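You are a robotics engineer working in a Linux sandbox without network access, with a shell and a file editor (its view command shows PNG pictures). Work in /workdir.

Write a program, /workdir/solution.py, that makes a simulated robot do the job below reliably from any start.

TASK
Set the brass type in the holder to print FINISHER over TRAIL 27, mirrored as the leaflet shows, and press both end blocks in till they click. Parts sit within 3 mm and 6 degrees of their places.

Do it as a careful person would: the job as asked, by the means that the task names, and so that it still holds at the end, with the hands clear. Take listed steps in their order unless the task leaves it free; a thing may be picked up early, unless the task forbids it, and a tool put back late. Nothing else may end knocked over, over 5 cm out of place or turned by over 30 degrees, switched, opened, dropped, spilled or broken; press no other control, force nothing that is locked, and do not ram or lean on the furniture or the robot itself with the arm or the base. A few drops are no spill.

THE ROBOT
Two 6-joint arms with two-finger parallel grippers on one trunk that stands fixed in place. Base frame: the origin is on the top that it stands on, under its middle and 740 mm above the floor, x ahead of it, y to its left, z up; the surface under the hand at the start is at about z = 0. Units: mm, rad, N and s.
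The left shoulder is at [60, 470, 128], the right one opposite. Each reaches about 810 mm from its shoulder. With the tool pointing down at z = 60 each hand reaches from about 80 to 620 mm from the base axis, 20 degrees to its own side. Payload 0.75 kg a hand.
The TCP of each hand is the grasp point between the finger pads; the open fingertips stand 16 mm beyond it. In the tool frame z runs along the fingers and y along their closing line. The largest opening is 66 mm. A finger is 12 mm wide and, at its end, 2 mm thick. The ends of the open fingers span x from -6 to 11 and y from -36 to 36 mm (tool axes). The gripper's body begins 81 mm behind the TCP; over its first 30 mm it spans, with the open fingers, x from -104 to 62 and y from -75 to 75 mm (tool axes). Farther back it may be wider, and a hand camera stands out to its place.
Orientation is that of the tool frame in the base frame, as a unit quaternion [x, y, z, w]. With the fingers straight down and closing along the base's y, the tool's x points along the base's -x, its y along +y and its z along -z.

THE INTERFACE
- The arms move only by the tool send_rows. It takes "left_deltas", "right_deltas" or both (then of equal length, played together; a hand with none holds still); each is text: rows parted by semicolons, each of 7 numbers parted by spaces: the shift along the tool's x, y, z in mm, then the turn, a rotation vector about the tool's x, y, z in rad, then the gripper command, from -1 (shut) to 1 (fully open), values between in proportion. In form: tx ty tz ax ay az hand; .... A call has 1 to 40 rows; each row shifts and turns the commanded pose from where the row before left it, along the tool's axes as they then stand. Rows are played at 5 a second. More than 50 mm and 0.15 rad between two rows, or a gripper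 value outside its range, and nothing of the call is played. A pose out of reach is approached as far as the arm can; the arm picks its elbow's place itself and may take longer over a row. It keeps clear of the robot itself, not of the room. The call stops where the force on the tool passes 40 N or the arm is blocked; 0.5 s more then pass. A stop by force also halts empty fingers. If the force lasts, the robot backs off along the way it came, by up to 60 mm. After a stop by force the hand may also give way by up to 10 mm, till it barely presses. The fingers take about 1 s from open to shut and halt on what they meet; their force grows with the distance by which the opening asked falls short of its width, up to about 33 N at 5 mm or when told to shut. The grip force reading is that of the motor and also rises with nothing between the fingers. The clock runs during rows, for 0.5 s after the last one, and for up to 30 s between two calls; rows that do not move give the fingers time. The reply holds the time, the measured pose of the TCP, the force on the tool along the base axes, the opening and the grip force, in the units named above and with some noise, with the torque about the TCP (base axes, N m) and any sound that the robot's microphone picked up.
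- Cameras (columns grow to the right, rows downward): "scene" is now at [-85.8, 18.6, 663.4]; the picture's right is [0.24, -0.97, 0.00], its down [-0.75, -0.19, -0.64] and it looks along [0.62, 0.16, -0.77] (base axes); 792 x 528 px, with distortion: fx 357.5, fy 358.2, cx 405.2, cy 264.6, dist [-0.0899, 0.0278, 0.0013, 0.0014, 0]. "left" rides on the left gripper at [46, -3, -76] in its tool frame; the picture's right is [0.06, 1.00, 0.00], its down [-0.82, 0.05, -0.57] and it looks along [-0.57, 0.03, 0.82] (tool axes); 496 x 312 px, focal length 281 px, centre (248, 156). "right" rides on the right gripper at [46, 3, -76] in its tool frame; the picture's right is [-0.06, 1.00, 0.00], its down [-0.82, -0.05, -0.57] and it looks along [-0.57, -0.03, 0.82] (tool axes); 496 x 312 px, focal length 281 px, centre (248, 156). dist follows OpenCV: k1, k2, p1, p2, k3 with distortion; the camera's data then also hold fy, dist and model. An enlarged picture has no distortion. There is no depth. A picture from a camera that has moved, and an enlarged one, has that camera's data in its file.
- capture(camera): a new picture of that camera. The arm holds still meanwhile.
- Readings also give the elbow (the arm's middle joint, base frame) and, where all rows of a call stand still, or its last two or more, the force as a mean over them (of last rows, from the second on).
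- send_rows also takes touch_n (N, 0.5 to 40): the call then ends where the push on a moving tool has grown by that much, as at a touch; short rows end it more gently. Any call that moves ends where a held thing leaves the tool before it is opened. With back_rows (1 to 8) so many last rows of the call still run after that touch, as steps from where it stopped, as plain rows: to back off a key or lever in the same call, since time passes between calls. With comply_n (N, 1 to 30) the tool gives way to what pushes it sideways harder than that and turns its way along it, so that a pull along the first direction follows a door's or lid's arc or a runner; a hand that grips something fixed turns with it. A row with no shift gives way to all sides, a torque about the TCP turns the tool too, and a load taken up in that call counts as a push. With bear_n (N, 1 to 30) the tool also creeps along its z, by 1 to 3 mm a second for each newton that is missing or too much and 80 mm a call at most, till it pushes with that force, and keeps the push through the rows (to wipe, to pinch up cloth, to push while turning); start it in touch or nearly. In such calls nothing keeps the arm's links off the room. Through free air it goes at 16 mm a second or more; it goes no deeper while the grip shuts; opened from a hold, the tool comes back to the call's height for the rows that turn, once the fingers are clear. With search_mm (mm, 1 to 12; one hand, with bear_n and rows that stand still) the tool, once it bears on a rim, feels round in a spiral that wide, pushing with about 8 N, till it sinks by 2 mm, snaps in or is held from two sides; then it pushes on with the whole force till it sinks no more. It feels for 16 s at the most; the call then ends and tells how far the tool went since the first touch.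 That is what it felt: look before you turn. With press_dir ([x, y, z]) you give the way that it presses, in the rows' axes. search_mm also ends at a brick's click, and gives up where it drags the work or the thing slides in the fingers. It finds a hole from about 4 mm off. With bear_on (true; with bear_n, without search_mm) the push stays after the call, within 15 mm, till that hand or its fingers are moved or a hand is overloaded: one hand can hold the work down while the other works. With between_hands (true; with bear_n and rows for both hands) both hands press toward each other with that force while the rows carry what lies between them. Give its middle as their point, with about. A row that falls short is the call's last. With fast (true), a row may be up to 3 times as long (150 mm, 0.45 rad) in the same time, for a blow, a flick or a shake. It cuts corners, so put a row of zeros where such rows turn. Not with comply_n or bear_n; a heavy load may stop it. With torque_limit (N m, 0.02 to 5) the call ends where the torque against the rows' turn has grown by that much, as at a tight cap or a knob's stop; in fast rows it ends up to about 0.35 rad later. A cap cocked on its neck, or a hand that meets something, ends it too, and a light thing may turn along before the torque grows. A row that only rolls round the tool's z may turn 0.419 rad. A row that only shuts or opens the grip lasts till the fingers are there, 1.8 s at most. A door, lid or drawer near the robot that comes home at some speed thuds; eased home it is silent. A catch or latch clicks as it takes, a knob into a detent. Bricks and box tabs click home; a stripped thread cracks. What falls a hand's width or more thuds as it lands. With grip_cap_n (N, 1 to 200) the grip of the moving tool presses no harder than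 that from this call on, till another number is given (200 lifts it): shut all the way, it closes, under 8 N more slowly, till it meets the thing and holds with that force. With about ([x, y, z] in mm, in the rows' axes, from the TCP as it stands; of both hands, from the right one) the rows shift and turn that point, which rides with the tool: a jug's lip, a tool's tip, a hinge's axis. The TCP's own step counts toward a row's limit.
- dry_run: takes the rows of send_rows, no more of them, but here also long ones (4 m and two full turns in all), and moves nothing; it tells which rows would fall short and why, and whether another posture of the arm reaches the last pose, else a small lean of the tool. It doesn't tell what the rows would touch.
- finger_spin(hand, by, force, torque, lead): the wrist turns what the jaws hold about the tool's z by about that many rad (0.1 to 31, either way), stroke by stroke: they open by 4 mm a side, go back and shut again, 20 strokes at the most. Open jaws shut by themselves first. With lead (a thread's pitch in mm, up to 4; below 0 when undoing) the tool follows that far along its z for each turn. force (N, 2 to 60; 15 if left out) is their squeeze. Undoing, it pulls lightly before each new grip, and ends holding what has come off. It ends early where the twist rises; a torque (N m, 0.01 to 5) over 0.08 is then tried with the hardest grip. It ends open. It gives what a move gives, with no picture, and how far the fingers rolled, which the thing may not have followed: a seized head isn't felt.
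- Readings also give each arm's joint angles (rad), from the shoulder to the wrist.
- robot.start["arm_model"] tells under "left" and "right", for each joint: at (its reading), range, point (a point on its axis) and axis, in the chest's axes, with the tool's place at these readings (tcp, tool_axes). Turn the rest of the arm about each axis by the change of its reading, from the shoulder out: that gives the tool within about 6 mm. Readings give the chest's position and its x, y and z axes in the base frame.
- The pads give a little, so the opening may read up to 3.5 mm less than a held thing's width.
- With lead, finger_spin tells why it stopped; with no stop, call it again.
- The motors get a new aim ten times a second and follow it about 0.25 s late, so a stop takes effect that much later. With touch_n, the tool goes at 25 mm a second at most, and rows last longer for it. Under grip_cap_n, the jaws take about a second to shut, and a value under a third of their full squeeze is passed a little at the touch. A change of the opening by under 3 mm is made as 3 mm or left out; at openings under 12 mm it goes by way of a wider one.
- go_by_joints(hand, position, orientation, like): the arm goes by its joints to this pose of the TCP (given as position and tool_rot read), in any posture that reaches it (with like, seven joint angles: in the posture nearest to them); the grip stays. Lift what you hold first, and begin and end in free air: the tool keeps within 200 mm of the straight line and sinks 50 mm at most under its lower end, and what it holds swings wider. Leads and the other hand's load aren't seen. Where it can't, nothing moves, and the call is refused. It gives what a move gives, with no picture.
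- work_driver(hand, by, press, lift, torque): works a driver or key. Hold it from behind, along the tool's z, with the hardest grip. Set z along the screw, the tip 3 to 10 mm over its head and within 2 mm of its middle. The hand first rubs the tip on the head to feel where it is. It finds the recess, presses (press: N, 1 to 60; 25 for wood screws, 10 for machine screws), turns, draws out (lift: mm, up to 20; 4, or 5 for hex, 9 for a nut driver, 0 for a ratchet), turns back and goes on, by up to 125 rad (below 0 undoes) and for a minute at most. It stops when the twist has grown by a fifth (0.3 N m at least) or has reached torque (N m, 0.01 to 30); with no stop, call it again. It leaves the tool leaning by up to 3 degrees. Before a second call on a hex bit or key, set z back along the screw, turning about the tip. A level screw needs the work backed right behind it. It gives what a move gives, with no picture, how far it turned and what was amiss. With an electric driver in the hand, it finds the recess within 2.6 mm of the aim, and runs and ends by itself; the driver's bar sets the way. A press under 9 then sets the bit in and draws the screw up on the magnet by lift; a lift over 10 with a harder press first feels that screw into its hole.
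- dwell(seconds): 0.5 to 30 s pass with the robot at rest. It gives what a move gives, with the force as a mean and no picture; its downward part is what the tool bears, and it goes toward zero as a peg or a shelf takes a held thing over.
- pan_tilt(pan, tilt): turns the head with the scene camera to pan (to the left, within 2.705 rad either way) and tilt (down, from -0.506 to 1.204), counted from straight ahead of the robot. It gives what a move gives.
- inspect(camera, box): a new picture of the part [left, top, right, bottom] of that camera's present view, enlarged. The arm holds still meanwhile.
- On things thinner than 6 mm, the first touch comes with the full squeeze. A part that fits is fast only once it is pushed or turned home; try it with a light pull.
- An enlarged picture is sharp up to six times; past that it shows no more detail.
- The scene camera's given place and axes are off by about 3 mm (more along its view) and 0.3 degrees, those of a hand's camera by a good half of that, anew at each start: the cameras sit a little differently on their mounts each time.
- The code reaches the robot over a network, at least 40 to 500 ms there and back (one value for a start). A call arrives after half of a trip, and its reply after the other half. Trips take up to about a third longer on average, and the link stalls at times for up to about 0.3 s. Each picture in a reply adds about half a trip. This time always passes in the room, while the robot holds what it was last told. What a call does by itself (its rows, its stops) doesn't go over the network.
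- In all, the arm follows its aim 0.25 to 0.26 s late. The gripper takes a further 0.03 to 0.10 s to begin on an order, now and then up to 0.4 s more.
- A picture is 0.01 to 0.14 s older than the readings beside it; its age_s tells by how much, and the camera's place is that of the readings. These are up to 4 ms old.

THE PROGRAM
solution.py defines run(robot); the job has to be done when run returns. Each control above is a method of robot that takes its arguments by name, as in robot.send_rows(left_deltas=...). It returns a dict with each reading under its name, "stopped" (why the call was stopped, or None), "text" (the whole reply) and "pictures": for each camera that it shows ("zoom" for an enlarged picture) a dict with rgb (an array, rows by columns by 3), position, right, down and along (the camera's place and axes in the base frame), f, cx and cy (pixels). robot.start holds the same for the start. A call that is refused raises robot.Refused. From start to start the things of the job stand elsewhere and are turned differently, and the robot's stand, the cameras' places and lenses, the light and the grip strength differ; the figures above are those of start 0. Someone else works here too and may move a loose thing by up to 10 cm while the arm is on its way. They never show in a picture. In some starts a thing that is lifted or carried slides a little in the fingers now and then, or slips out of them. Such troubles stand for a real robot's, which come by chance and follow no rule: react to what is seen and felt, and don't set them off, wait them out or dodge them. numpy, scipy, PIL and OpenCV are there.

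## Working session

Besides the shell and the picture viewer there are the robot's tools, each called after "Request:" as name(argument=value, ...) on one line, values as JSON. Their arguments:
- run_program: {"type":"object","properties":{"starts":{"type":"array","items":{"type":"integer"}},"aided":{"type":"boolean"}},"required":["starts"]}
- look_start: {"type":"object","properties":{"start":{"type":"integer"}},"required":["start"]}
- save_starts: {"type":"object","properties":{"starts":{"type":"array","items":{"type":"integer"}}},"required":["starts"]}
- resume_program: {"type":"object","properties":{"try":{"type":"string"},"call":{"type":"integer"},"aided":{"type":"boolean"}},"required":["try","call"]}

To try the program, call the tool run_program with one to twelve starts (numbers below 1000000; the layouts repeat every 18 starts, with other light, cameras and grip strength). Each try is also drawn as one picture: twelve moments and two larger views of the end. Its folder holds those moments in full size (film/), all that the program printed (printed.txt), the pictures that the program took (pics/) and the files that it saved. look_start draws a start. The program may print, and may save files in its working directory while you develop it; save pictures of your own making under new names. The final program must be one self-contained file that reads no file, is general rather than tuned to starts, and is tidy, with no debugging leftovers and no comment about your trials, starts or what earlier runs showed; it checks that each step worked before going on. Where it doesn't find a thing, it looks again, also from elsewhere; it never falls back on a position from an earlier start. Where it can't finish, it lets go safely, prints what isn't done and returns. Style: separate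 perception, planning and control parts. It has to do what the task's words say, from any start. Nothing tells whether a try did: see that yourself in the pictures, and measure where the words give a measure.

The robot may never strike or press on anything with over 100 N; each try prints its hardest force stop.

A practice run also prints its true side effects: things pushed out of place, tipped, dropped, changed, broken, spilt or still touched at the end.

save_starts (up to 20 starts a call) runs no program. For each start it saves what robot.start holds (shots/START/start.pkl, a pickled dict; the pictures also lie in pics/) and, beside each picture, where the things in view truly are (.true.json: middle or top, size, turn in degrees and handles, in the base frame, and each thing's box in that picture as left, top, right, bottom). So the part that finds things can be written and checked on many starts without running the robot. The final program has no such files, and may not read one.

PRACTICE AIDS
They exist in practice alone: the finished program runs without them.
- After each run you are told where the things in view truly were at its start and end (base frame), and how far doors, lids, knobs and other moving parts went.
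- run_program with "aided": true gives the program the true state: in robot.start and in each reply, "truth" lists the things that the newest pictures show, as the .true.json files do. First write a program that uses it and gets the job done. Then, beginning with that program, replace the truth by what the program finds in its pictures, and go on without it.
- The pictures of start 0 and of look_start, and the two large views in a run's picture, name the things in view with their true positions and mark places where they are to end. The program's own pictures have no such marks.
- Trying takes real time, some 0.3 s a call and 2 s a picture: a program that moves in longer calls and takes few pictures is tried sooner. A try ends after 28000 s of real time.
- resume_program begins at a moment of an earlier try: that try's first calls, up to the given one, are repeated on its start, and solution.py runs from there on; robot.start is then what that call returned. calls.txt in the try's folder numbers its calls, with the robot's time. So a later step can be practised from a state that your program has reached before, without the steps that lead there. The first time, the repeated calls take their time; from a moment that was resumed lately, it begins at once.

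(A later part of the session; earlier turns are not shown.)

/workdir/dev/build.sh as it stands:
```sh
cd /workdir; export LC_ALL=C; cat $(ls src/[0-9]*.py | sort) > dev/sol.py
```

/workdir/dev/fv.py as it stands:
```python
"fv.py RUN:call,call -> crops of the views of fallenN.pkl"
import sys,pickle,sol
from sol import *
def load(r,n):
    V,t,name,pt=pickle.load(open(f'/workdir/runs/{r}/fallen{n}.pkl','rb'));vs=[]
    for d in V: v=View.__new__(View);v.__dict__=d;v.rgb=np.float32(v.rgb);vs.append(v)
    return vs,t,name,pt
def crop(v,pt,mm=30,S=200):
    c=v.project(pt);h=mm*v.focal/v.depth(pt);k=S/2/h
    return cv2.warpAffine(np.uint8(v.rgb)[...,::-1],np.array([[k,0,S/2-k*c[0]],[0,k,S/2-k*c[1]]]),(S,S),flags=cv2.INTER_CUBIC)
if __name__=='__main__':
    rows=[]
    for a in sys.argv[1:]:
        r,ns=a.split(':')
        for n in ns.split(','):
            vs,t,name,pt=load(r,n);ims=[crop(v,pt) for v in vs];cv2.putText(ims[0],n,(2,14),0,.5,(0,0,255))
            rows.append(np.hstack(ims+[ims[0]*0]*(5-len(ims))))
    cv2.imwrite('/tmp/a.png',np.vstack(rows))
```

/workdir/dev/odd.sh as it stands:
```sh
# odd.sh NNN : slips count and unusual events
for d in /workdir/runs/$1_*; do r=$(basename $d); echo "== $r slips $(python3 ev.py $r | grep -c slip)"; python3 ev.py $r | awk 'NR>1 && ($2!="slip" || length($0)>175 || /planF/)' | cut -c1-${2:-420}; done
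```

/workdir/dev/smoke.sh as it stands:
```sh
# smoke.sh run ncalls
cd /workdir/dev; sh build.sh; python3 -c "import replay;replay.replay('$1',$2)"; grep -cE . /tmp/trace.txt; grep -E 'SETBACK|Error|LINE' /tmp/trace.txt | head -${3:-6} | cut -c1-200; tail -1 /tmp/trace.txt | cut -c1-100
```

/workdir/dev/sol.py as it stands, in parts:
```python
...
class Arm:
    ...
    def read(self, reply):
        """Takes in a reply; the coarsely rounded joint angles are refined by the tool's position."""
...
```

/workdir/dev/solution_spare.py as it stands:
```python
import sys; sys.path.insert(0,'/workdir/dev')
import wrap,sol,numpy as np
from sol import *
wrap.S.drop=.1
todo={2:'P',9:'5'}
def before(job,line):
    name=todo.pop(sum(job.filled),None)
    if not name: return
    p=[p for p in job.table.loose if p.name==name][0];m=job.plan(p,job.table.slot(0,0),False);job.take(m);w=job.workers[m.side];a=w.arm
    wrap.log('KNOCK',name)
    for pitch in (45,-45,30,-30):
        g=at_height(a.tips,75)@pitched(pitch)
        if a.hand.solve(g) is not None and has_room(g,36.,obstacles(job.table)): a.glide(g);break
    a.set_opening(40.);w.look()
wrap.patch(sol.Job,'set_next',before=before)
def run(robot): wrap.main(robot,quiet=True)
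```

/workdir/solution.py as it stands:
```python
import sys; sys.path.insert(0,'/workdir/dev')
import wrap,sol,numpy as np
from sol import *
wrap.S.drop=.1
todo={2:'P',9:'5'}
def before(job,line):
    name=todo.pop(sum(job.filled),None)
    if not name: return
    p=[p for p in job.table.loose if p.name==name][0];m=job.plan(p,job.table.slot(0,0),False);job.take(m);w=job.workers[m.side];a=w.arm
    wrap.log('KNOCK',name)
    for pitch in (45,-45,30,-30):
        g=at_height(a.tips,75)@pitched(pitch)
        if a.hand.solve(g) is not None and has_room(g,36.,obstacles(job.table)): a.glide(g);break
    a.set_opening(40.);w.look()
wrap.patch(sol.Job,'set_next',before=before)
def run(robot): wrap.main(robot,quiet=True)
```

```bash
cd /workdir; sed -n 108,205p src/5_hand.py; cat src/5b_fallen.py src/7_control.py
```

```text
    def fade(self, distance):
        kept = np.ones(len(self.DOUBT))
        kept[self.LOCAL] = np.exp(-distance / 150)
        self.errors = self.errors * kept
        self.covariance = self.covariance * np.outer(kept, kept) + np.diag((1 - kept ** 2) * self.DOUBT ** 2)

    def calibrate_mount(self, view, opening):
        """Finds the camera's place on the hand from the outline of the open fingers."""
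        view.pose = self.mount
        fit = fit_model(view, lambda pose: finger_edges(pose, opening), np.eye(4), [3] * 3 + [0.003] * 3,
                        (6, 3, 1.5, 0.8))
        if fit.support > 0.6:
            self.mount = inverse(fit.pose) @ self.mount
        return fit.support > 0.6

    def locate(self, view, angles, table, ignored=None):
        """Corrects the errors, and the view's pose, by the known things in view.

        Tells whether they matched. Where plenty are in view and do not match, the doubt grows.
        """
        tips, slopes = self.forward(angles)
        prior = slopes @ self.covariance @ slopes.T
        fit = fit_landmarks(view, landmark_edges(view, table, tips[:3, 3], ignored), tips[:3, 3], prior)
        if fit.seen < 40 or fit.support < (0.65 if np.diag(prior)[:3].max() < 25 else 0.8):
            if fit.seen > 100:
                self.covariance = self.covariance + np.diag(0.05 * self.DOUBT ** 2)
            return False
        gain = self.covariance @ slopes.T @ np.linalg.inv(prior)
        seen = inverse(fit.pose) @ tips
        for _ in range(2):
            self.errors = self.errors + gain @ difference(seen, self.forward(angles)[0])
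        self.covariance = self.covariance - gain @ (prior - fit.covariance) @ gain.T
        view.pose = seen @ self.mount
        return True


def landmark_edges(view, table, place, ignored):
    """The edges of holder, trays and glyphs near a place, but for those behind a piece."""
    def distance(points):
        return norm(points[..., :2] - place[:2])

    edges = np.vstack([holder_edges(view.eye, table.holder)] + [tray_edges(view.eye, tray) for tray in table.trays])
    edges = edges[distance(edges[:, POINT]) < 240]
    edges[:, SLACK] = np.hypot(edges[:, SLACK], 0.003 * distance(edges[:, POINT]))
    covered = np.zeros_like(view.hidden)
    for piece in table.pieces:
        if distance(piece.middle) < 240:
            view.paint(covered, piece.corners, 3)
    pixels = np.int32(np.clip(view.project(edges[:, POINT]), 0, view.size - 1))
    glyphs = [moved(glyph_edges(piece.name), piece.pose) for piece in table.pieces
              if piece.name in GLYPHS and piece.upright and piece is not ignored and distance(piece.middle) < 100]
    for glyph in glyphs:
        glyph[:, SLACK] = 0.4
    return np.vstack([edges[covered[pixels[:, 1], pixels[:, 0]] == 0]] + [glyph[::2] for glyph in glyphs])


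def fit_landmarks(view, edges, place, prior):
    """Fits the motion, about a place, that takes the landmarks to where the view shows them.

    While the match is poor, the fit starts afresh from other motions that the prior allows.
    """
    def fitted(offset, reaches):
        start = frame @ make_pose(offset[:3], offset[3:]) @ inverse(frame)
        return fit_model(view, lambda pose: moved(edges, pose), np.eye(4), prior, reaches, frame, start)

    frame, fine = make_pose(place), [4, 2.5, 1.5, 1]
    doubt = np.sqrt(np.diag(prior)[:3].max())
    coarse = [reach for reach in (20, 14, 10, 6) if reach < 4 + 2 * doubt]
    offsets = np.random.default_rng(0).multivariate_normal(np.zeros(6), prior, int(4 * doubt))
    best = fitted(np.zeros(6), fine)
    for offset in np.vstack([np.zeros(6), offsets]):
        if best.support > 0.85:
            break
        best = max(best, fitted(offset, coarse + fine), key=lambda fit: fit.support * min(fit.seen, 150))
    return fitted(best.offset, fine[1:]) if doubt > 3 else best


def fit_held(view, name, tips, seat):
    """The pose, in the frame of the tips, of the piece that was last held in this seat; None if it is gone."""
    def model(pose):
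        return piece_edges(view.eye, name, pose)

    def fitted(guess, doubt):
        return fit_model(view, model, guess, [doubt, 0.5, doubt, 0.005, 0.04 * doubt, 0.005], (1.5, 1.0, 0.8), tips)

    def merit(fit):
        change = difference(fit.pose @ make_pose(UP * 16), tips @ seat @ make_pose(UP * 16))
        return fit.score - 2 * min(norm(change[:3]), 4) - 0.5 * norm(change[3:]) / DEG

    fits = [fitted(tips @ seat, 0.1), fitted(tips @ seat, 3)]
    if fits[0].support < 0.75 or fits[1].support > fits[0].support + 0.1:
        poses = [tips @ make_pose((x, 0, z), (0, pitch * DEG, 0)) @ seat
                 for x, z, pitch in grid((-6, -3, 0, 3, 6), (-3, 0, 3, 6), (-30, -20, -10, 0, 10, 20, 30))]
        fits += [fitted(slid(view, pose, shift, 15), 3) for _, pose, shift in search_model(view, model, poses, 1.6, 0.8)[:8]]
    fit = max(fits, key=merit)
    return inverse(tips) @ fit.pose if fit.support > 0.5 and fit.seen > 20 else None


# ======================================================================================
# Perception: a piece that lies anyhow, from several views
# ======================================================================================


@functools.lru_cache(None)
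def body_samples(name):
    """Samples on a body's edges, about its middle: their points, directions and both faces' normals."""
    corners = BLOCK_SHAPE[:12] if name == BLOCK else box_corners(TYPE_WIDTH / 2, TYPE_DEPTH / 2, 0.5, TYPE_SHOULDER)
    hull = ConvexHull(corners - UP * Piece(name, None).size / 2)
    rows = []
    for first, second in itertools.combinations(range(len(hull.simplices)), 2):
        ends = hull.points[np.intersect1d(hull.simplices[first], hull.simplices[second])]
        normals = hull.equations[[first, second], :3]
        if len(ends) == 2 and normals[0] @ normals[1] < 0.95:
            points = edge_rows(*ends, UP, DARK, 3.5, 0)[:, POINT]
            rows += [(point, unit(ends[1] - ends[0]), *normals) for point in points]
    return np.swapaxes(rows, 0, 1)


class Evidence:
    """What one view tells of a body near a point: its edges, and how well each pixel's colour suits it."""

    def __init__(self, view, table, name, point):
        self.view, self.name = view, name
        self.scale = view.focal / view.depth(point)
        self.free = free = unexplained(view, table, view.hidden == 0, 0)
        down, right = np.gradient(np.log(self.blurred(view.rgb, 0.15) + 12) * self.scale, axis=(0, 1))
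        edges = np.dstack([(down ** 2 - right ** 2).sum(-1), -2 * (down * right).sum(-1)])
        self.edges = edges * (free / (norm(edges) + 0.06))[..., None]
        red, _, blue = np.moveaxis(view.rgb + 3, -1, 0)
        suits = (0.8 - red / blue) / 0.3 if name == BLOCK else (0.52 - blue / red) / 0.2
        self.colour = self.blurred(np.clip(suits, -1, 1) * free, 1.0)
        self.field = None

    def blurred(self, picture, width):
        return cv2.GaussianBlur(np.float32(picture), (0, 0), width * self.scale)

    def focus(self, blur):
        self.field = self.blurred(self.edges, blur) * np.float32(np.hypot(1, 2.2 * blur))

    def score(self, turns, places):
        """How well the body matches in each of these poses of its middle."""
        points, directions, first, second = body_samples(self.name)
        axes = self.view.pose[:3, :3]
        turns, places = np.swapaxes(turns, 1, 2) @ axes, ((places - self.view.eye) @ axes)[:, None]
        rays, directions = points @ turns + places, directions @ turns

        def lookup(picture, rays):
            pixels = self.view.centre + self.view.focal * rays[..., :2] / rays[..., 2:]
            return cv2.remap(picture, np.float32(pixels), None, cv2.INTER_LINEAR)

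        visible = np.minimum((first @ turns * rays).sum(-1), (second @ turns * rays).sum(-1)) < 0
        x, y = np.moveaxis(directions[..., :2] - rays[..., :2] * directions[..., 2:] / rays[..., 2:], -1, 0)
        length = np.hypot(x, y) + 1e-6
        match = (lookup(self.field, rays) * np.stack([x * x - y * y, 2 * x * y], -1)).sum(-1) / length
        fill = lookup(self.colour, 0.75 * rays + 0.25 * places).mean(1)
        return (match * visible).sum(1) / (length * visible).sum(1) + 0.35 * fill

    def colour_at(self, places):
        pixels = np.float32(self.view.project(places))[None]
        return cv2.remap(self.blurred(self.colour, 5), pixels, None, cv2.INTER_LINEAR)[0]

    def gleam(self, middle, normal):
        """How evenly brassy one side of a piece of type is; nothing if it does not show."""
        shares = grid(*[np.linspace(-0.8, 0.8, 12) if abs(part) < 0.5 else [part] for part in normal])
        points = apply(middle, shares * Piece(None, None).size / 2)
        pixels = self.view.project(points)
        pixels = np.int32(pixels[self.view.shows(pixels)])
        pixels = pixels[self.free[pixels[:, 1], pixels[:, 0]]]
        if len(pixels) < len(points) / 3 or unit(self.view.eye - points.mean(0)) @ middle[:3, :3] @ normal < 0.25:
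            return []
        _, green, blue = self.view.colours(pixels[None])[0].T
        yellowness = (green - blue) / (green + 0.25 * np.median(self.view.rgb[..., 1]))
        return [np.percentile(yellowness, 15) - 0.5 * np.log(green + 5).std()]


def fit_body(evidence, places):
    """Searches all attitudes for a body about these places. Gives its score and the pose of its middle."""
    random = np.random.default_rng(0)

    def score(turns, places):
        return np.mean([part.score(turns, places) for part in evidence], 0)

    turns = Rotation.random(15000, random).as_matrix()
    places = random.choice(places, len(turns)) + random.normal(size=(len(turns), 3))
    for blur, kept, rounds in ((2.0, 100, 12), (1.0, 48, 8), (0.5, 24, 12)):
        for part in evidence:
            part.focus(blur)
        best = np.argsort(-score(turns, places))[:kept]
        turns, places = turns[best], places[best]
        for spread in blur * np.geomspace(1, 0.25, rounds):
            steps = random.normal(size=(16 * kept, 6)) * spread
            steps[:kept] = 0
            turns = Rotation.from_rotvec(steps[:, 3:] / 12).as_matrix() @ np.tile(turns, (16, 1, 1))
            places = np.tile(places, (16, 1)) + 0.7 * steps[:, :3]
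            scores = score(turns, places)
            best = scores.reshape(16, kept).argmax(0) * kept + np.arange(kept)
            best = best[np.argsort(-scores[best])]
            turns, places, top = turns[best], places[best], scores[best[0]]
        # The body is nearly a cube, so each of its quarter turns is tried as well.
        pose = make_pose(places[0], turn_of(turns[0]))
        turns = (turns[:4, None] @ QUARTER_TURNS[:, :3, :3]).reshape(-1, 3, 3)
        places = np.repeat(places[:4], len(QUARTER_TURNS), 0)
    return top, pose


def face_upward(evidence, middle):
    """The pose of a piece of type's middle, turned so that its z leaves the dark face.

    Where all the sides that show are brassy, the face is one that does not show.
    """
    def gleam(turn):
        gleams = sum((part.gleam(middle, turn[:3, 2]) for part in evidence), [])
        return (np.mean(gleams) if gleams else 0.15) + 0.12 * abs(turn[1, 2])

    return middle @ min(QUARTER_TURNS[QUARTER_TURNS[:, 0, 0] == 1], key=gleam)


def confirm_fallen(view, table, piece, reach):
    """Like confirm, for a piece in any attitude."""
    others = replace(table, loose=[other for other in table.loose if other is not piece])
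    evidence = Evidence(view, others, piece.name, piece.middle)
    evidence.focus(0.8)
    steps = np.arange(-reach, reach + 0.1, 0.5)
    shifts = grid(steps, steps, [0.0])
    scores = evidence.score(np.tile(piece.pose[:3, :3], (len(shifts), 1, 1)), piece.middle + shifts)
    return Piece(piece.name, make_pose(shifts[scores.argmax()]) @ piece.pose) if scores.max() > 0.5 else None


def read_face(views, pose):
    """The piece of type that stands face up in this pose or in its half turn."""
    def likeness(piece):
        return np.mean([glyph_likeness(view, piece.name, piece.pose, 2) for view in views])

    def fitted_likeness(piece):
        return np.mean([glyph_likeness(view, piece.name, (confirm(view, piece, 4, 1.5) or piece).pose, 2) for view in views])

    piece = max((Piece(name, either) for name in GLYPHS for either in (pose, pose @ HALF_TURN)), key=likeness)
    if likeness(piece) < 0.55:
        return Piece(BLANK, pose)
    return max((piece, Piece(piece.name, piece.pose @ HALF_TURN)), key=fitted_likeness)


def find_standing(views, table, names, point):
    """The type with one of these glyphs that most views show upright, at the same place, near a point."""
    for view in views[:2]:
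        piece = read_glyph(view, np.r_[point[:2], table.ground(point)], 16, names)[1]
        if np.mean([glyph_likeness(other, piece.name, piece.pose, 2) > 0.78 for other in views]) > 0.7:
            return read_face(views, piece.pose)
    return None


def find_lying(views, table, name, point):
    """The end block, or piece of type, that lies near a point in any attitude; None if there is none."""
    evidence = [Evidence(view, table, name, point) for view in views]
    places = point + grid(*[np.arange(-24, 25, 3.0)] * 3)
    places = places[places[:, 2] > 6]
    votes = np.mean([part.colour_at(places) for part in evidence], 0) - 0.005 * norm(places - point)
    score, middle = fit_body(evidence, places[votes > votes.max() - 0.3])
    piece = Piece(name, None)
    piece.pose = (middle if name == BLOCK else face_upward(evidence, middle)) @ make_pose(-UP * piece.size / 2)
    if score < (0.5 if piece.upright else 0.65):
        return None
    foot = piece.pose[:3, 3]
    if piece.pose[2, 2] > np.cos(5 * DEG) and abs(foot[2] - table.ground(foot)) < 3:
        piece.pose = at_height(level_pose(foot, yaw_of(piece.pose)), table.ground(foot))
    piece.pose = raised(piece.pose, max(-piece.corners[:, 2].min(), 0))
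    return read_face(views, piece.pose) if piece.upright and name is None else piece


def examine(stray, table, lacking):
    """A piece at a stray that is not yet on the map, which lacks pieces of these names; None if there is none."""
    def is_new(piece):
        return piece is not None and all(norm(piece.middle - other.middle) > 11 for other in table.pieces)

    glyphs = sorted(lacking & GLYPHS.keys())
    piece = find_standing(stray.views, table, glyphs, stray.point) if glyphs and stray.name is None else None
    if not is_new(piece):
        piece = find_lying(stray.views, table, stray.name, stray.point)
    if not is_new(piece):
        return None
    if piece.name == BLANK and BLANK not in lacking:
        return Piece(None, piece.pose @ make_pose(UP * piece.size, (np.pi, 0, 0)))
    return piece


# ======================================================================================
# Control
# ======================================================================================

PAD_GIVE = 1.0
ROW_TIME = 0.2
FAST, SLOW = 130.0, 15.0
LEVERS = np.array([450.0, 450.0, 400.0, 220.0, 220.0, 40.0])


class Friction:
    """How far each joint comes to rest from its command, by its load and the way it last turned.

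    Each joint has a small Kalman filter over the terms 1, load, way and way x load, in mrad.
    """

    def __init__(self):
        self.terms = np.array([(0, 0, -2, 0), (-1, 22, -9, -10), (4, 4, -8, 0),
                               (0, 0, -1, 0), (0, 0, -4, 0), (0, 0, -3, 0)], float)
        doubts = [(1, 0, 1, 0), (5, 8, 4, 5), (4, 4, 3, 2), (1, 0, 1, 0), (2, 0, 2, 0), (1, 0, 2, 0)]
        self.covariances = np.array([np.diag(np.square(doubt)) for doubt in doubts], float)
        self.noise = np.array([2.0, 3.0, 4.0, 2.0, 3.5, 3.5])

    @staticmethod
    def features(loads, ways):
        return np.c_[np.ones(6), loads, ways, ways * loads]

    def lag(self, loads, ways):
        return (self.features(loads, ways) * self.terms).sum(1) / 1000

    def learn(self, loads, ways, lags):
        for joint, feature in enumerate(self.features(loads, ways)):
            if ways[joint]:
                covariance = self.covariances[joint] + np.diag([0.01, 0, 0.01, 0]) * self.noise[joint] ** 2
                spread = np.sqrt(feature @ covariance @ feature + self.noise[joint] ** 2)
                gain = covariance @ feature / spread ** 2
                surprise = 1000 * lags[joint] - feature @ self.terms[joint]
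                self.terms[joint] += gain * np.clip(surprise, -2 * spread, 2 * spread)
                self.covariances[joint] = covariance - np.outer(gain, feature @ covariance)


class Arm:
    """Drives one arm so that its true fingertips go where they are wanted."""

    def __init__(self, robot, side):
        self.robot, self.side = robot, side
        self.hand = Hand(robot.start, side)
        self.chain = self.hand.chain
        self.friction = Friction()
        self.angles, self.clicks = self.chain.zero, 0
        self.read(robot.start)
        self.commanded = self.chain.tool
        self.opening = FULL_OPENING

    @property
    def tips(self):
        return self.hand.forward(self.angles)[0]

    @property
    def gripping(self):
        return self.opening == 0 and self.width > 8 and self.reply[f"{self.side}_grasp_force"] > 5

    def read(self, reply):
        """Takes in a reply; the coarsely rounded joint angles are refined by the tool's position."""
        angles = np.array(reply[f"{self.side}_joint angles"])[JOINTS]
        pose, jacobian = self.chain.forward(angles)
        slopes = jacobian[:3]
        miss = reply[f"{self.side}_position"] - pose[:3, 3]
        angles = angles + slopes.T @ np.linalg.solve(slopes @ slopes.T + 280.0 ** 2 * np.eye(3), miss)
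        self.hand.fade(2 + norm((angles - self.angles) * np.maximum(LEVERS, 100)))
        self.angles, self.width, self.reply = angles, reply[f"{self.side}_width"], reply
        self.clicks += any(line.startswith("heard") and ("snap" in line or "click" in line)
                           for line in reply["text"].splitlines())

    def play(self, poses):
        """Sends the tool through these poses, one a row. Gives the reason if the arm was stopped."""
        rows = []
        for pose in poses:
            step = difference(inverse(self.commanded) @ pose, np.eye(4))
            for left in range(int(max(norm(step[:3]) / 48, norm(step[3:]) / 0.145)) + 1, 0, -1):
                step = difference(inverse(self.commanded) @ pose, np.eye(4)) / left
                self.commanded = self.commanded @ make_pose(step[:3], step[3:])
                rows.append(" ".join(f"{value:.6f}" for value in (*step, 2 * self.opening / FULL_OPENING - 1)))
        for first in range(0, len(rows), 40):
            self.read(self.robot.send_rows(**{f"{self.side}_deltas": ";".join(rows[first:first + 40])}))
            if self.reply["stopped"]:
                self.commanded = self.chain.forward(self.angles)[0]
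                return self.reply["stopped"].split(";")[0]
            if "out of reach" in self.reply["text"]:
                sag = self.friction.lag(self.chain.loads(self.angles), np.zeros(6))
                self.commanded = self.chain.forward(self.angles - sag)[0]
                return "at the end of its reach"
        return None

    def stroke(self, goal, speed, free=False):
        """Moves the tips straight toward a goal, leading each joint by its friction. Gives what play gives."""
        way = difference(goal, self.tips)
        length = max(norm(way[:3]), 140 * norm(way[3:]))
        count = int(length / speed / ROW_TIME + 0.4 * length ** 0.5) + 2
        times = np.arange(1, count + 1) / count
        path = straight_path(self.hand, self.angles, goal, times ** 2 * (3 - 2 * times))
        if path is None:
            raise Setback(f"the {self.side} arm cannot reach its goal")
        anchor, ways, poses = self.angles, np.zeros(6), []
        for angles in path:
            turning = abs(angles - anchor) * LEVERS > 0.3
            ways, anchor = np.where(turning, np.sign(angles - anchor), ways), np.where(turning, angles, anchor)
            command = angles - self.friction.lag(self.chain.loads(angles), ways)
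            poses.append(self.chain.forward(command)[0])
        stopped = self.play(poses)
        if free and not stopped:
            self.friction.learn(self.chain.loads(self.angles), ways, self.angles - command)
        return stopped

    def glide(self, goal, speed=FAST):
        """Moves through free air. Friction alone can stop a fast move, so it is tried once more, slowly."""
        stopped = self.stroke(goal, speed, True)
        if stopped and "force" in stopped:
            stopped = self.stroke(goal, speed / 3, True)
        if stopped:
            raise Setback(f"the {self.side} arm was {stopped}")

    def settle(self, goal, tolerance):
        """Corrects the tips until they are within a tolerance (mm along the tool's axes) of a goal."""
        far_off = 0
        for _ in range(8):
            miss = difference(inverse(goal) @ self.tips, np.eye(4))
            if np.all(abs(miss[:3]) < tolerance) and norm(miss[3:]) < 1.2 * DEG:
                return
            far_off = far_off + 1 if norm(miss[:3]) > 4 else 0
            if far_off > 3:
                raise Setback(f"something is in the {self.side} hand's way")
            self.glide(goal, 2 * SLOW)

    def set_opening(self, opening):
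        self.opening = opening
        self.play([self.commanded])

    def jump(self, goal):
        """Goes to a goal in free air by the joints, which also makes the commanded pose known exactly."""
        angles = self.hand.solve(goal)
        pose = self.chain.forward(angles)[0]
        try:
            self.read(self.robot.go_by_joints(hand=self.side, position=pose[:3, 3].tolist(),
                                              orientation=Rotation.from_matrix(pose[:3, :3]).as_quat().tolist(),
                                              like=np.insert(angles, 2, 0.0).tolist()))
        except self.robot.Refused:
            self.glide(goal)
        else:
            self.commanded = self.chain.forward(self.angles)[0] if self.reply["stopped"] else pose

    def look(self):
        """A view from the hand's camera, placed as the hand is thought to be."""
        view = take_view(self.robot, self.side)
        view.pose = self.tips @ self.hand.mount
        return view

    def look_closer(self, wide, point):
        view = take_close_view(self.robot, self.side, wide, point, 3)
        hide_fingers(view, self.tips, self.width)
        return view
```

```bash
cd /workdir; cmp solution.py dev/solution_spare.py; sh dev/smoke.sh 027_start36 100
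```

```text
Setback: the F has slipped out of the fingers.
114
  24    0.0 SETBACK the F has slipped out of the fingers
 100    0.0   glide l [159.2  18.4  68. ] miss [-0.  -0.3 -0.9  0.  -0.2  0.2] F10
```

Request:
run_program(starts=[40,41,42])

```text
start 40: the program ran to its end; ended at 1372 s after 871 calls; force stops 0; side effects: none; picture: runs/029_start40/film.png
truly, at the start (base frame, mm): letter f type middle [341.0, 4.0, 18.0], turned -88.0 degrees; letter i type middle [263.0, 446.0, 18.0], turned -84.0 degrees; letter n type middle [218.0, 396.0, 18.0], turned -84.0 degrees; letter i type middle [292.0, -43.0, 18.0], turned -88.0 degrees; letter s type middle [392.0, -40.0, 18.0], turned -88.0 degrees; letter h type middle [318.0, 407.0, 18.0], turned -84.0 degrees; letter e type middle [343.0, -86.0, 18.0], turned -88.0 degrees; letter r type middle [273.0, 357.0, 18.0], turned -84.0 degrees; letter t type middle [223.0, 351.0, 18.0], turned -84.0 degrees; letter r type middle [391.0, 5.0, 18.0], turned -88.0 degrees; letter a type middle [313.0, 452.0, 18.0], turned -84.0 degrees; letter i type middle [293.0, -88.0, 18.0], turned -88.0 degrees; letter l type middle [268.0, 402.0, 18.0], turned -84.0 degrees; blank space type middle [342.0, -41.0, 17.0], turned -88.0 degrees; figure two type middle [323.0, 363.0, 18.0], turned -84.0 degrees; figure seven type middle [291.0, 2.0, 18.0], turned -88.0 degrees
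truly, at the end (base frame, mm): letter f type middle [407.0, 107.0, 34.0], turned -90.0 degrees; letter i type middle [353.0, 152.0, 34.0], turned -90.0 degrees; letter n type middle [407.0, 137.0, 34.0], turned -90.0 degrees; letter i type middle [407.0, 122.0, 34.0], turned -90.0 degrees; letter s type middle [407.0, 167.0, 34.0], turned -90.0 degrees; letter h type middle [407.0, 182.0, 34.0], turned -91.0 degrees; letter e type middle [407.0, 197.0, 34.0], turned -91.0 degrees; letter r type middle [407.0, 213.0, 34.0], turned -90.0 degrees; letter t type middle [353.0, 107.0, 34.0], turned -90.0 degrees; letter r type middle [353.0, 122.0, 34.0], turned -90.0 degrees; letter a type middle [353.0, 137.0, 34.0], turned -90.0 degrees; letter i type middle [407.0, 152.0, 34.0], turned -90.0 degrees; letter l type middle [353.0, 167.0, 34.0], turned -90.0 degrees; blank space type middle [353.0, 182.0, 33.0], turned -90.0 degrees; figure two type middle [353.0, 197.0, 34.0], turned -90.0 degrees; figure seven type middle [353.0, 212.0, 34.0], turned -90.0 degrees
Both lines are set and both end blocks h

start 41: the program ran to its end; ended at 1657 s after 989 calls; force stops 0; side effects: none; picture: runs/029_start41/film.png
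truly, at the start (base frame, mm): letter f type middle [182.0, -102.0, 18.0], turned -108.0 degrees; letter i type middle [338.0, 368.0, 18.0], turned -80.0 degrees; letter n type middle [296.0, 315.0, 18.0], turned -80.0 degrees; letter i type middle [120.0, -129.0, 18.0], turned -108.0 degrees; letter s type middle [215.0, -160.0, 18.0], turned -108.0 degrees; letter h type middle [394.0, 332.0, 18.0], turned -80.0 degrees; letter e type middle [154.0, -188.0, 18.0], turned -108.0 degrees; letter r type middle [353.0, 279.0, 18.0], turned -80.0 degrees; letter t type middle [303.0, 271.0, 18.0], turned -80.0 degrees; letter r type middle [229.0, -117.0, 18.0], turned -108.0 degrees; letter a type middle [387.0, 376.0, 18.0], turned -80.0 degrees; letter i type middle [106.0, -172.0, 18.0], turned -108.0 degrees; letter l type middle [345.0, 324.0, 18.0], turned -80.0 degrees; blank space type middle [168.0, -145.0, 17.0], turned -108.0 degrees; figure two type middle [402.0, 288.0, 18.0], turned -80.0 degrees; figure seven type middle [134.0, -87.0, 18.0], turned -108.0 degrees
truly, at the end (base frame, mm): letter f type middle [307.0, 7.0, 34.0], turned -90.0 degrees; letter i type middle [253.0, 52.0, 34.0], turned -90.0 degrees; letter n type middle [307.0, 37.0, 34.0], turned -90.0 degrees; letter i type middle [307.0, 22.0, 34.0], turned -90.0 degrees; letter s type middle [307.0, 67.0, 34.0], turned -90.0 degrees; letter h type middle [307.0, 82.0, 34.0], turned -90.0 degrees; letter e type middle [307.0, 97.0, 34.0], turned -90.0 degrees; letter r type middle [307.0, 112.0, 34.0], turned -90.0 degrees; letter t type middle [253.0, 7.0, 34.0], turned -90.0 degrees; letter r type middle [253.0, 22.0, 34.0], turned -90.0 degrees; letter a type middle [253.0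, 37.0, 34.0], turned -90.0 degrees; letter i type middle [307.0, 52.0, 34.0], turned -90.0 degrees; letter l type middle [253.0, 67.0, 34.0], turned -90.0 degrees; blank space type middle [253.0, 82.0, 33.0], turned -90.0 degrees; figure two type middle [253.0, 97.0, 34.0], turned -90.0 degrees; figure seven type middle [253.0, 112.0, 34.0], turned -90.0 degrees
Both lines are set and both end blocks h

start 42: the program ran to its end; ended at 1633 s after 893 calls; force stops 0; side effects: none; picture: runs/029_start42/film.png
truly, at the start (base frame, mm): letter f type middle [365.0, -34.0, 18.0], turned -82.0 degrees; letter i type middle [273.0, 452.0, 18.0], turned -91.0 degrees; letter n type middle [222.0, 408.0, 18.0], turned -91.0 degrees; letter i type middle [322.0, -86.0, 18.0], turned -82.0 degrees; letter s type middle [421.0, -72.0, 18.0], turned -82.0 degrees; letter h type middle [322.0, 406.0, 18.0], turned -91.0 degrees; letter e type middle [378.0, -124.0, 18.0], turned -82.0 degrees; letter r type middle [272.0, 362.0, 18.0], turned -91.0 degrees; letter t type middle [222.0, 363.0, 18.0], turned -91.0 degrees; letter r type middle [415.0, -28.0, 18.0], turned -82.0 degrees; letter a type middle [323.0, 451.0, 18.0], turned -91.0 degrees; letter i type middle [328.0, -131.0, 18.0], turned -82.0 degrees; letter l type middle [272.0, 407.0, 18.0], turned -91.0 degrees; blank space type middle [372.0, -79.0, 17.0], turned -82.0 degrees; figure two type middle [322.0, 361.0, 18.0], turned -91.0 degrees; figure seven type middle [316.0, -41.0, 18.0], turned -82.0 degrees
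truly, at the end (base frame, mm): letter f type middle [407.0, 107.0, 34.0], turned -90.0 degrees; letter i type middle [353.0, 152.0, 34.0], turned -90.0 degrees; letter n type middle [407.0, 137.0, 34.0], turned -90.0 degrees; letter i type middle [407.0, 122.0, 34.0], turned -90.0 degrees; letter s type middle [407.0, 167.0, 34.0], turned -90.0 degrees; letter h type middle [407.0, 182.0, 34.0], turned -90.0 degrees; letter e type middle [407.0, 197.0, 34.0], turned -90.0 degrees; letter r type middle [407.0, 213.0, 34.0], turned -90.0 degrees; letter t type middle [353.0, 107.0, 34.0], turned -90.0 degrees; letter r type middle [353.0, 122.0, 34.0], turned -90.0 degrees; letter a type middle [353.0, 137.0, 34.0], turned -90.0 degrees; letter i type middle [407.0, 152.0, 34.0], turned -90.0 degrees; letter l type middle [353.0, 167.0, 34.0], turned -90.0 degrees; blank space type middle [353.0, 182.0, 33.0], turned -90.0 degrees; figure two type middle [353.0, 197.0, 34.0], turned -90.0 degrees; figure seven type middle [353.0, 212.0, 34.0], turned -90.0 degrees
Both lines are set and both end blocks h
```

```bash
cd /workdir/dev; for s in 40 41 42; do echo == $s; grep SURVEY ../runs/029_start$s/trace.txt | head -1 | grep -oE "'(P|5)'\([^)]*\)" | tr '\n' ' '; echo; grep SURVEY ../runs/029_start$s/trace.txt | tail -1 | cut -c60-; done; sh odd.sh 029 | cut -c1-200 | head -40; awk 'length>120{print FILENAME": "FNR": "length}' ../src/*.py; python3 -m pyflakes sol.py 2>&1 | head; python3 - <<'E'
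import re,ast,collections
s=open('/workdir/dev/sol.py').read();t=ast.parse(s)
names=set()
for n in ast.walk(t):
    if isinstance(n,(ast.FunctionDef,ast.ClassDef)): names.add(n.name)
    if isinstance(n,ast.Name) and isinstance(n.ctx,ast.Store): names.add(n.id)
    if isinstance(n,ast.Attribute) and isinstance(n.ctx,ast.Store): names.add(n.attr)
    if isinstance(n,ast.alias): names.add(n.asname or n.name)
    if isinstance(n,ast.arg): names.add(n.arg)
print([n for n in names if len(re.findall(r'\b'+n+r'\b',s))<2])
for f in ast.walk(t):
    if isinstance(f,ast.FunctionDef):
        used={n.id for n in ast.walk(f) if isinstance(n,ast.Name) and isinstance(n.ctx,ast.Load)}
        st={n.id for n in ast.walk(f) if isinstance(n,ast.Name) and isinstance(n.ctx,ast.Store)}|{a.arg for a in f.args.args}
        if st-used-{'_','self'}: print(f.name,st-used-{'_','self'})
E
```

```text
== 40
'5'(216,437,-84) 'P'(396,-89,-88) 
rays 2 bare 406 strays [] 2 '5'(218,436,-84) 'P'(396,-90,-88)
== 41
'5'(291,359,-80) 'P'(201,-203,-108) 
rays 2 bare 305 strays [] 2 '5'(291,360,-80) 'P'(201,-204,-108)
== 42
'P'(430,-120,-82) '5'(224,449,-91) 
rays 2 bare 398 strays [] 2 'P'(429,-120,-81) '5'(224,449,-91)
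== 029_start40 slips 9
== 029_start41 slips 9
== 029_start42 slips 7
../src/3_models.py: 149: 121
../src/5_hand.py: 80: 121
../src/5_hand.py: 201: 125
../src/5b_fallen.py: 137: 125
../src/6_plan.py: 212: 122
../src/8_job.py: 151: 122
../src/8_job.py: 330: 121
python3.13: No module named pyflakes
['run']
```

View /workdir/runs/029_start41/film.png

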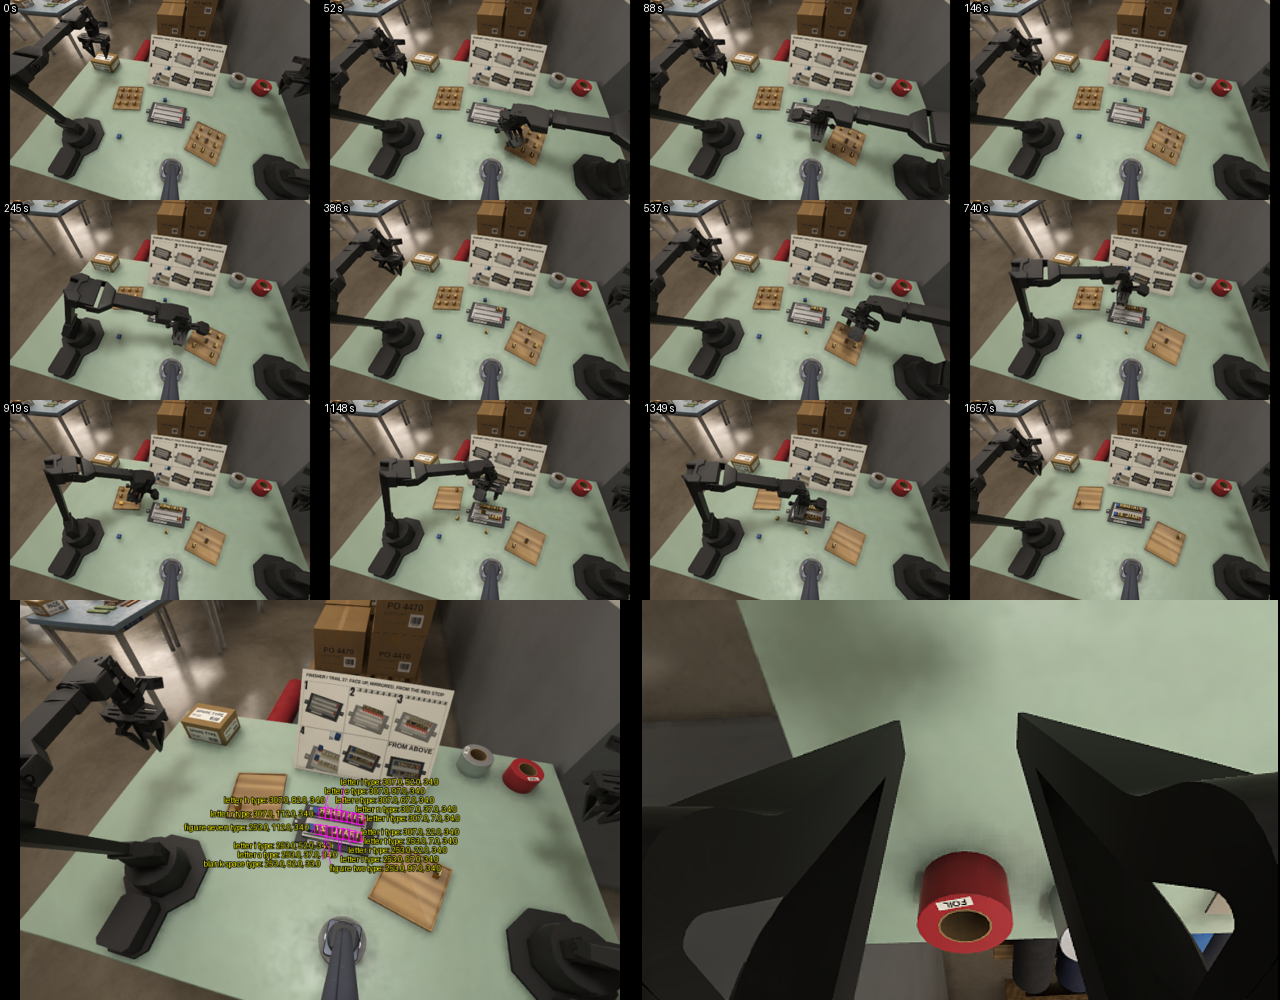

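```bash
cd /workdir/dev; grep -hE "FALLEN.*\('(I|H|N| )'" -H ../runs/02[5-9]_start*/trace.txt | cut -c1-150 | head -12; grep -E "FALLEN.*\('(I|H|N| )'" ../runs/02[5-9]_start*/trace.txt | cut -c1-150 | head -12; python3 -c "
import json;d=json.load(open('/workdir/shots/100/pics/000_scene.true.json'));print(json.dumps(d)[:900])"
```

```text
../runs/025_start28/trace.txt: 850 1516.6 FALLEN 5 0.92 (' ', [167.5, 33.4, 10.5], [0.0, 0.0, 1.0])
../runs/025_start30/trace.txt: 468  918.0 FALLEN 3 0.98 ('H', [380.6, 388.9, 15.4], [-0.0, 0.0, 1.0])
../runs/025_start30/trace.txt: 748 1687.1 FALLEN 2 0.68 ('H', [380.5, 389.0, 15.0], [-0.01, 0.0, 1.0])
../runs/025_start30/trace.txt: 859 2011.9 FALLEN 3 0.99 ('H', [380.5, 388.9, 15.2], [-0.01, -0.0, 1.0])
../runs/025_start30/trace.txt: 943 2243.3 FALLEN 3 0.93 ('H', [380.8, 389.0, 15.7], [0.0, -0.0, 1.0])
../runs/025_start31/trace.txt: 163  289.4 FALLEN 4 1.04 ('I', [352.8, -99.2, 17.1], [0.0, 0.01, 1.0])
../runs/025_start31/trace.txt: 277  594.0 FALLEN 4 1.03 ('I', [352.6, -99.5, 17.2], [-0.0, 0.02, 1.0])
../runs/025_start31/trace.txt: 390  883.0 FALLEN 4 1.04 ('I', [352.7, -99.4, 16.9], [-0.0, 0.02, 1.0])
../runs/025_start31/trace.txt: 503 1172.0 FALLEN 4 1.02 ('I', [352.4, -99.3, 17.5], [-0.0, 0.02, 1.0])
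../runs/025_start31/trace.txt: 616 1461.6 FALLEN 4 1.01 ('I', [352.6, -99.5, 17.5], [-0.01, 0.01, 1.0])
../runs/025_start31/trace.txt: 730 1750.3 FALLEN 4 1.04 ('I', [352.6, -99.4, 17.1], [0.0, 0.02, 1.0])
../runs/025_start31/trace.txt: 842 2044.5 FALLEN 4 1.04 ('I', [352.7, -99.4, 17.1], [0.0, 0.01, 1.0])
../runs/025_start28/trace.txt: 850 1516.6 FALLEN 5 0.92 (' ', [167.5, 33.4, 10.5], [0.0, 0.0, 1.0])
../runs/025_start30/trace.txt: 468  918.0 FALLEN 3 0.98 ('H', [380.6, 388.9, 15.4], [-0.0, 0.0, 1.0])
../runs/025_start30/trace.txt: 748 1687.1 FALLEN 2 0.68 ('H', [380.5, 389.0, 15.0], [-0.01, 0.0, 1.0])
../runs/025_start30/trace.txt: 859 2011.9 FALLEN 3 0.99 ('H', [380.5, 388.9, 15.2], [-0.01, -0.0, 1.0])
../runs/025_start30/trace.txt: 943 2243.3 FALLEN 3 0.93 ('H', [380.8, 389.0, 15.7], [0.0, -0.0, 1.0])
../runs/025_start31/trace.txt: 163  289.4 FALLEN 4 1.04 ('I', [352.8, -99.2, 17.1], [0.0, 0.01, 1.0])
../runs/025_start31/trace.txt: 277  594.0 FALLEN 4 1.03 ('I', [352.6, -99.5, 17.2], [-0.0, 0.02, 1.0])
../runs/025_start31/trace.txt: 390  883.0 FALLEN 4 1.04 ('I', [352.7, -99.4, 16.9], [-0.0, 0.02, 1.0])
../runs/025_start31/trace.txt: 503 1172.0 FALLEN 4 1.02 ('I', [352.4, -99.3, 17.5], [-0.0, 0.02, 1.0])
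../runs/025_start31/trace.txt: 616 1461.6 FALLEN 4 1.01 ('I', [352.6, -99.5, 17.5], [-0.01, 0.01, 1.0])
../runs/025_start31/trace.txt: 730 1750.3 FALLEN 4 1.04 ('I', [352.6, -99.4, 17.1], [0.0, 0.02, 1.0])
../runs/025_start31/trace.txt: 842 2044.5 FALLEN 4 1.04 ('I', [352.7, -99.4, 17.1], [0.0, 0.01, 1.0])
{"time_s": 0.0, "things": [{"name": "letter f type", "centre": [229.0, -81.0, 18.0], "size": [15.0, 20.0, 23.0], "yaw": -119.0, "tilt": 0, "foot_top_z": [6.0, 29.0], "box": [437, 337, 451, 355]}, {"name": "letter i type", "centre": [358.0, 306.0, 18.0], "size": [15.0, 20.0, 23.0], "yaw": -115.0, "tilt": 0, "foot_top_z": [6.0, 29.0], "box": [217, 282, 233, 299]}, {"name": "letter n type", "centre": [294.0, 287.0, 18.0], "size": [15.0, 20.0, 23.0], "yaw": -115.0, "tilt": 0, "foot_top_z": [6.0, 29.0], "box": [220, 312, 238, 330]}, {"name": "letter i type", "centre": [163.0, -96.0, 18.0], "size": [15.0, 20.0, 23.0], "yaw": -119.0, "tilt": 0, "foot_top_z": [6.0, 29.0], "box": [451, 374, 466, 394]}, {"name": "letter s type", "centre": [251.0, -145.0, 18.0], "size": [15.0, 20.0, 23.0], "yaw": -119.0, "tilt": 0, "foot_top_z": [6.0, 29.0], "box": [474, 323, 487, 342]}, {"name": "letter h type", "
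```

```bash
cd /workdir/dev; python3 - <<'E'
from fv import *
rows=[]
for r,n,p in (('025_start31',163,(352.8,-99.2,17)),('025_start28',850,(167.5,33.4,10.5))):
    vs,t,name,pt=load(r,n);ims=[crop(v,np.array(p),20,250) for v in vs];rows.append(np.hstack(ims+[ims[0]*0]*(5-len(ims))))
cv2.imwrite('/tmp/a.png',np.vstack(rows))
E
```

```text
(no output)
```

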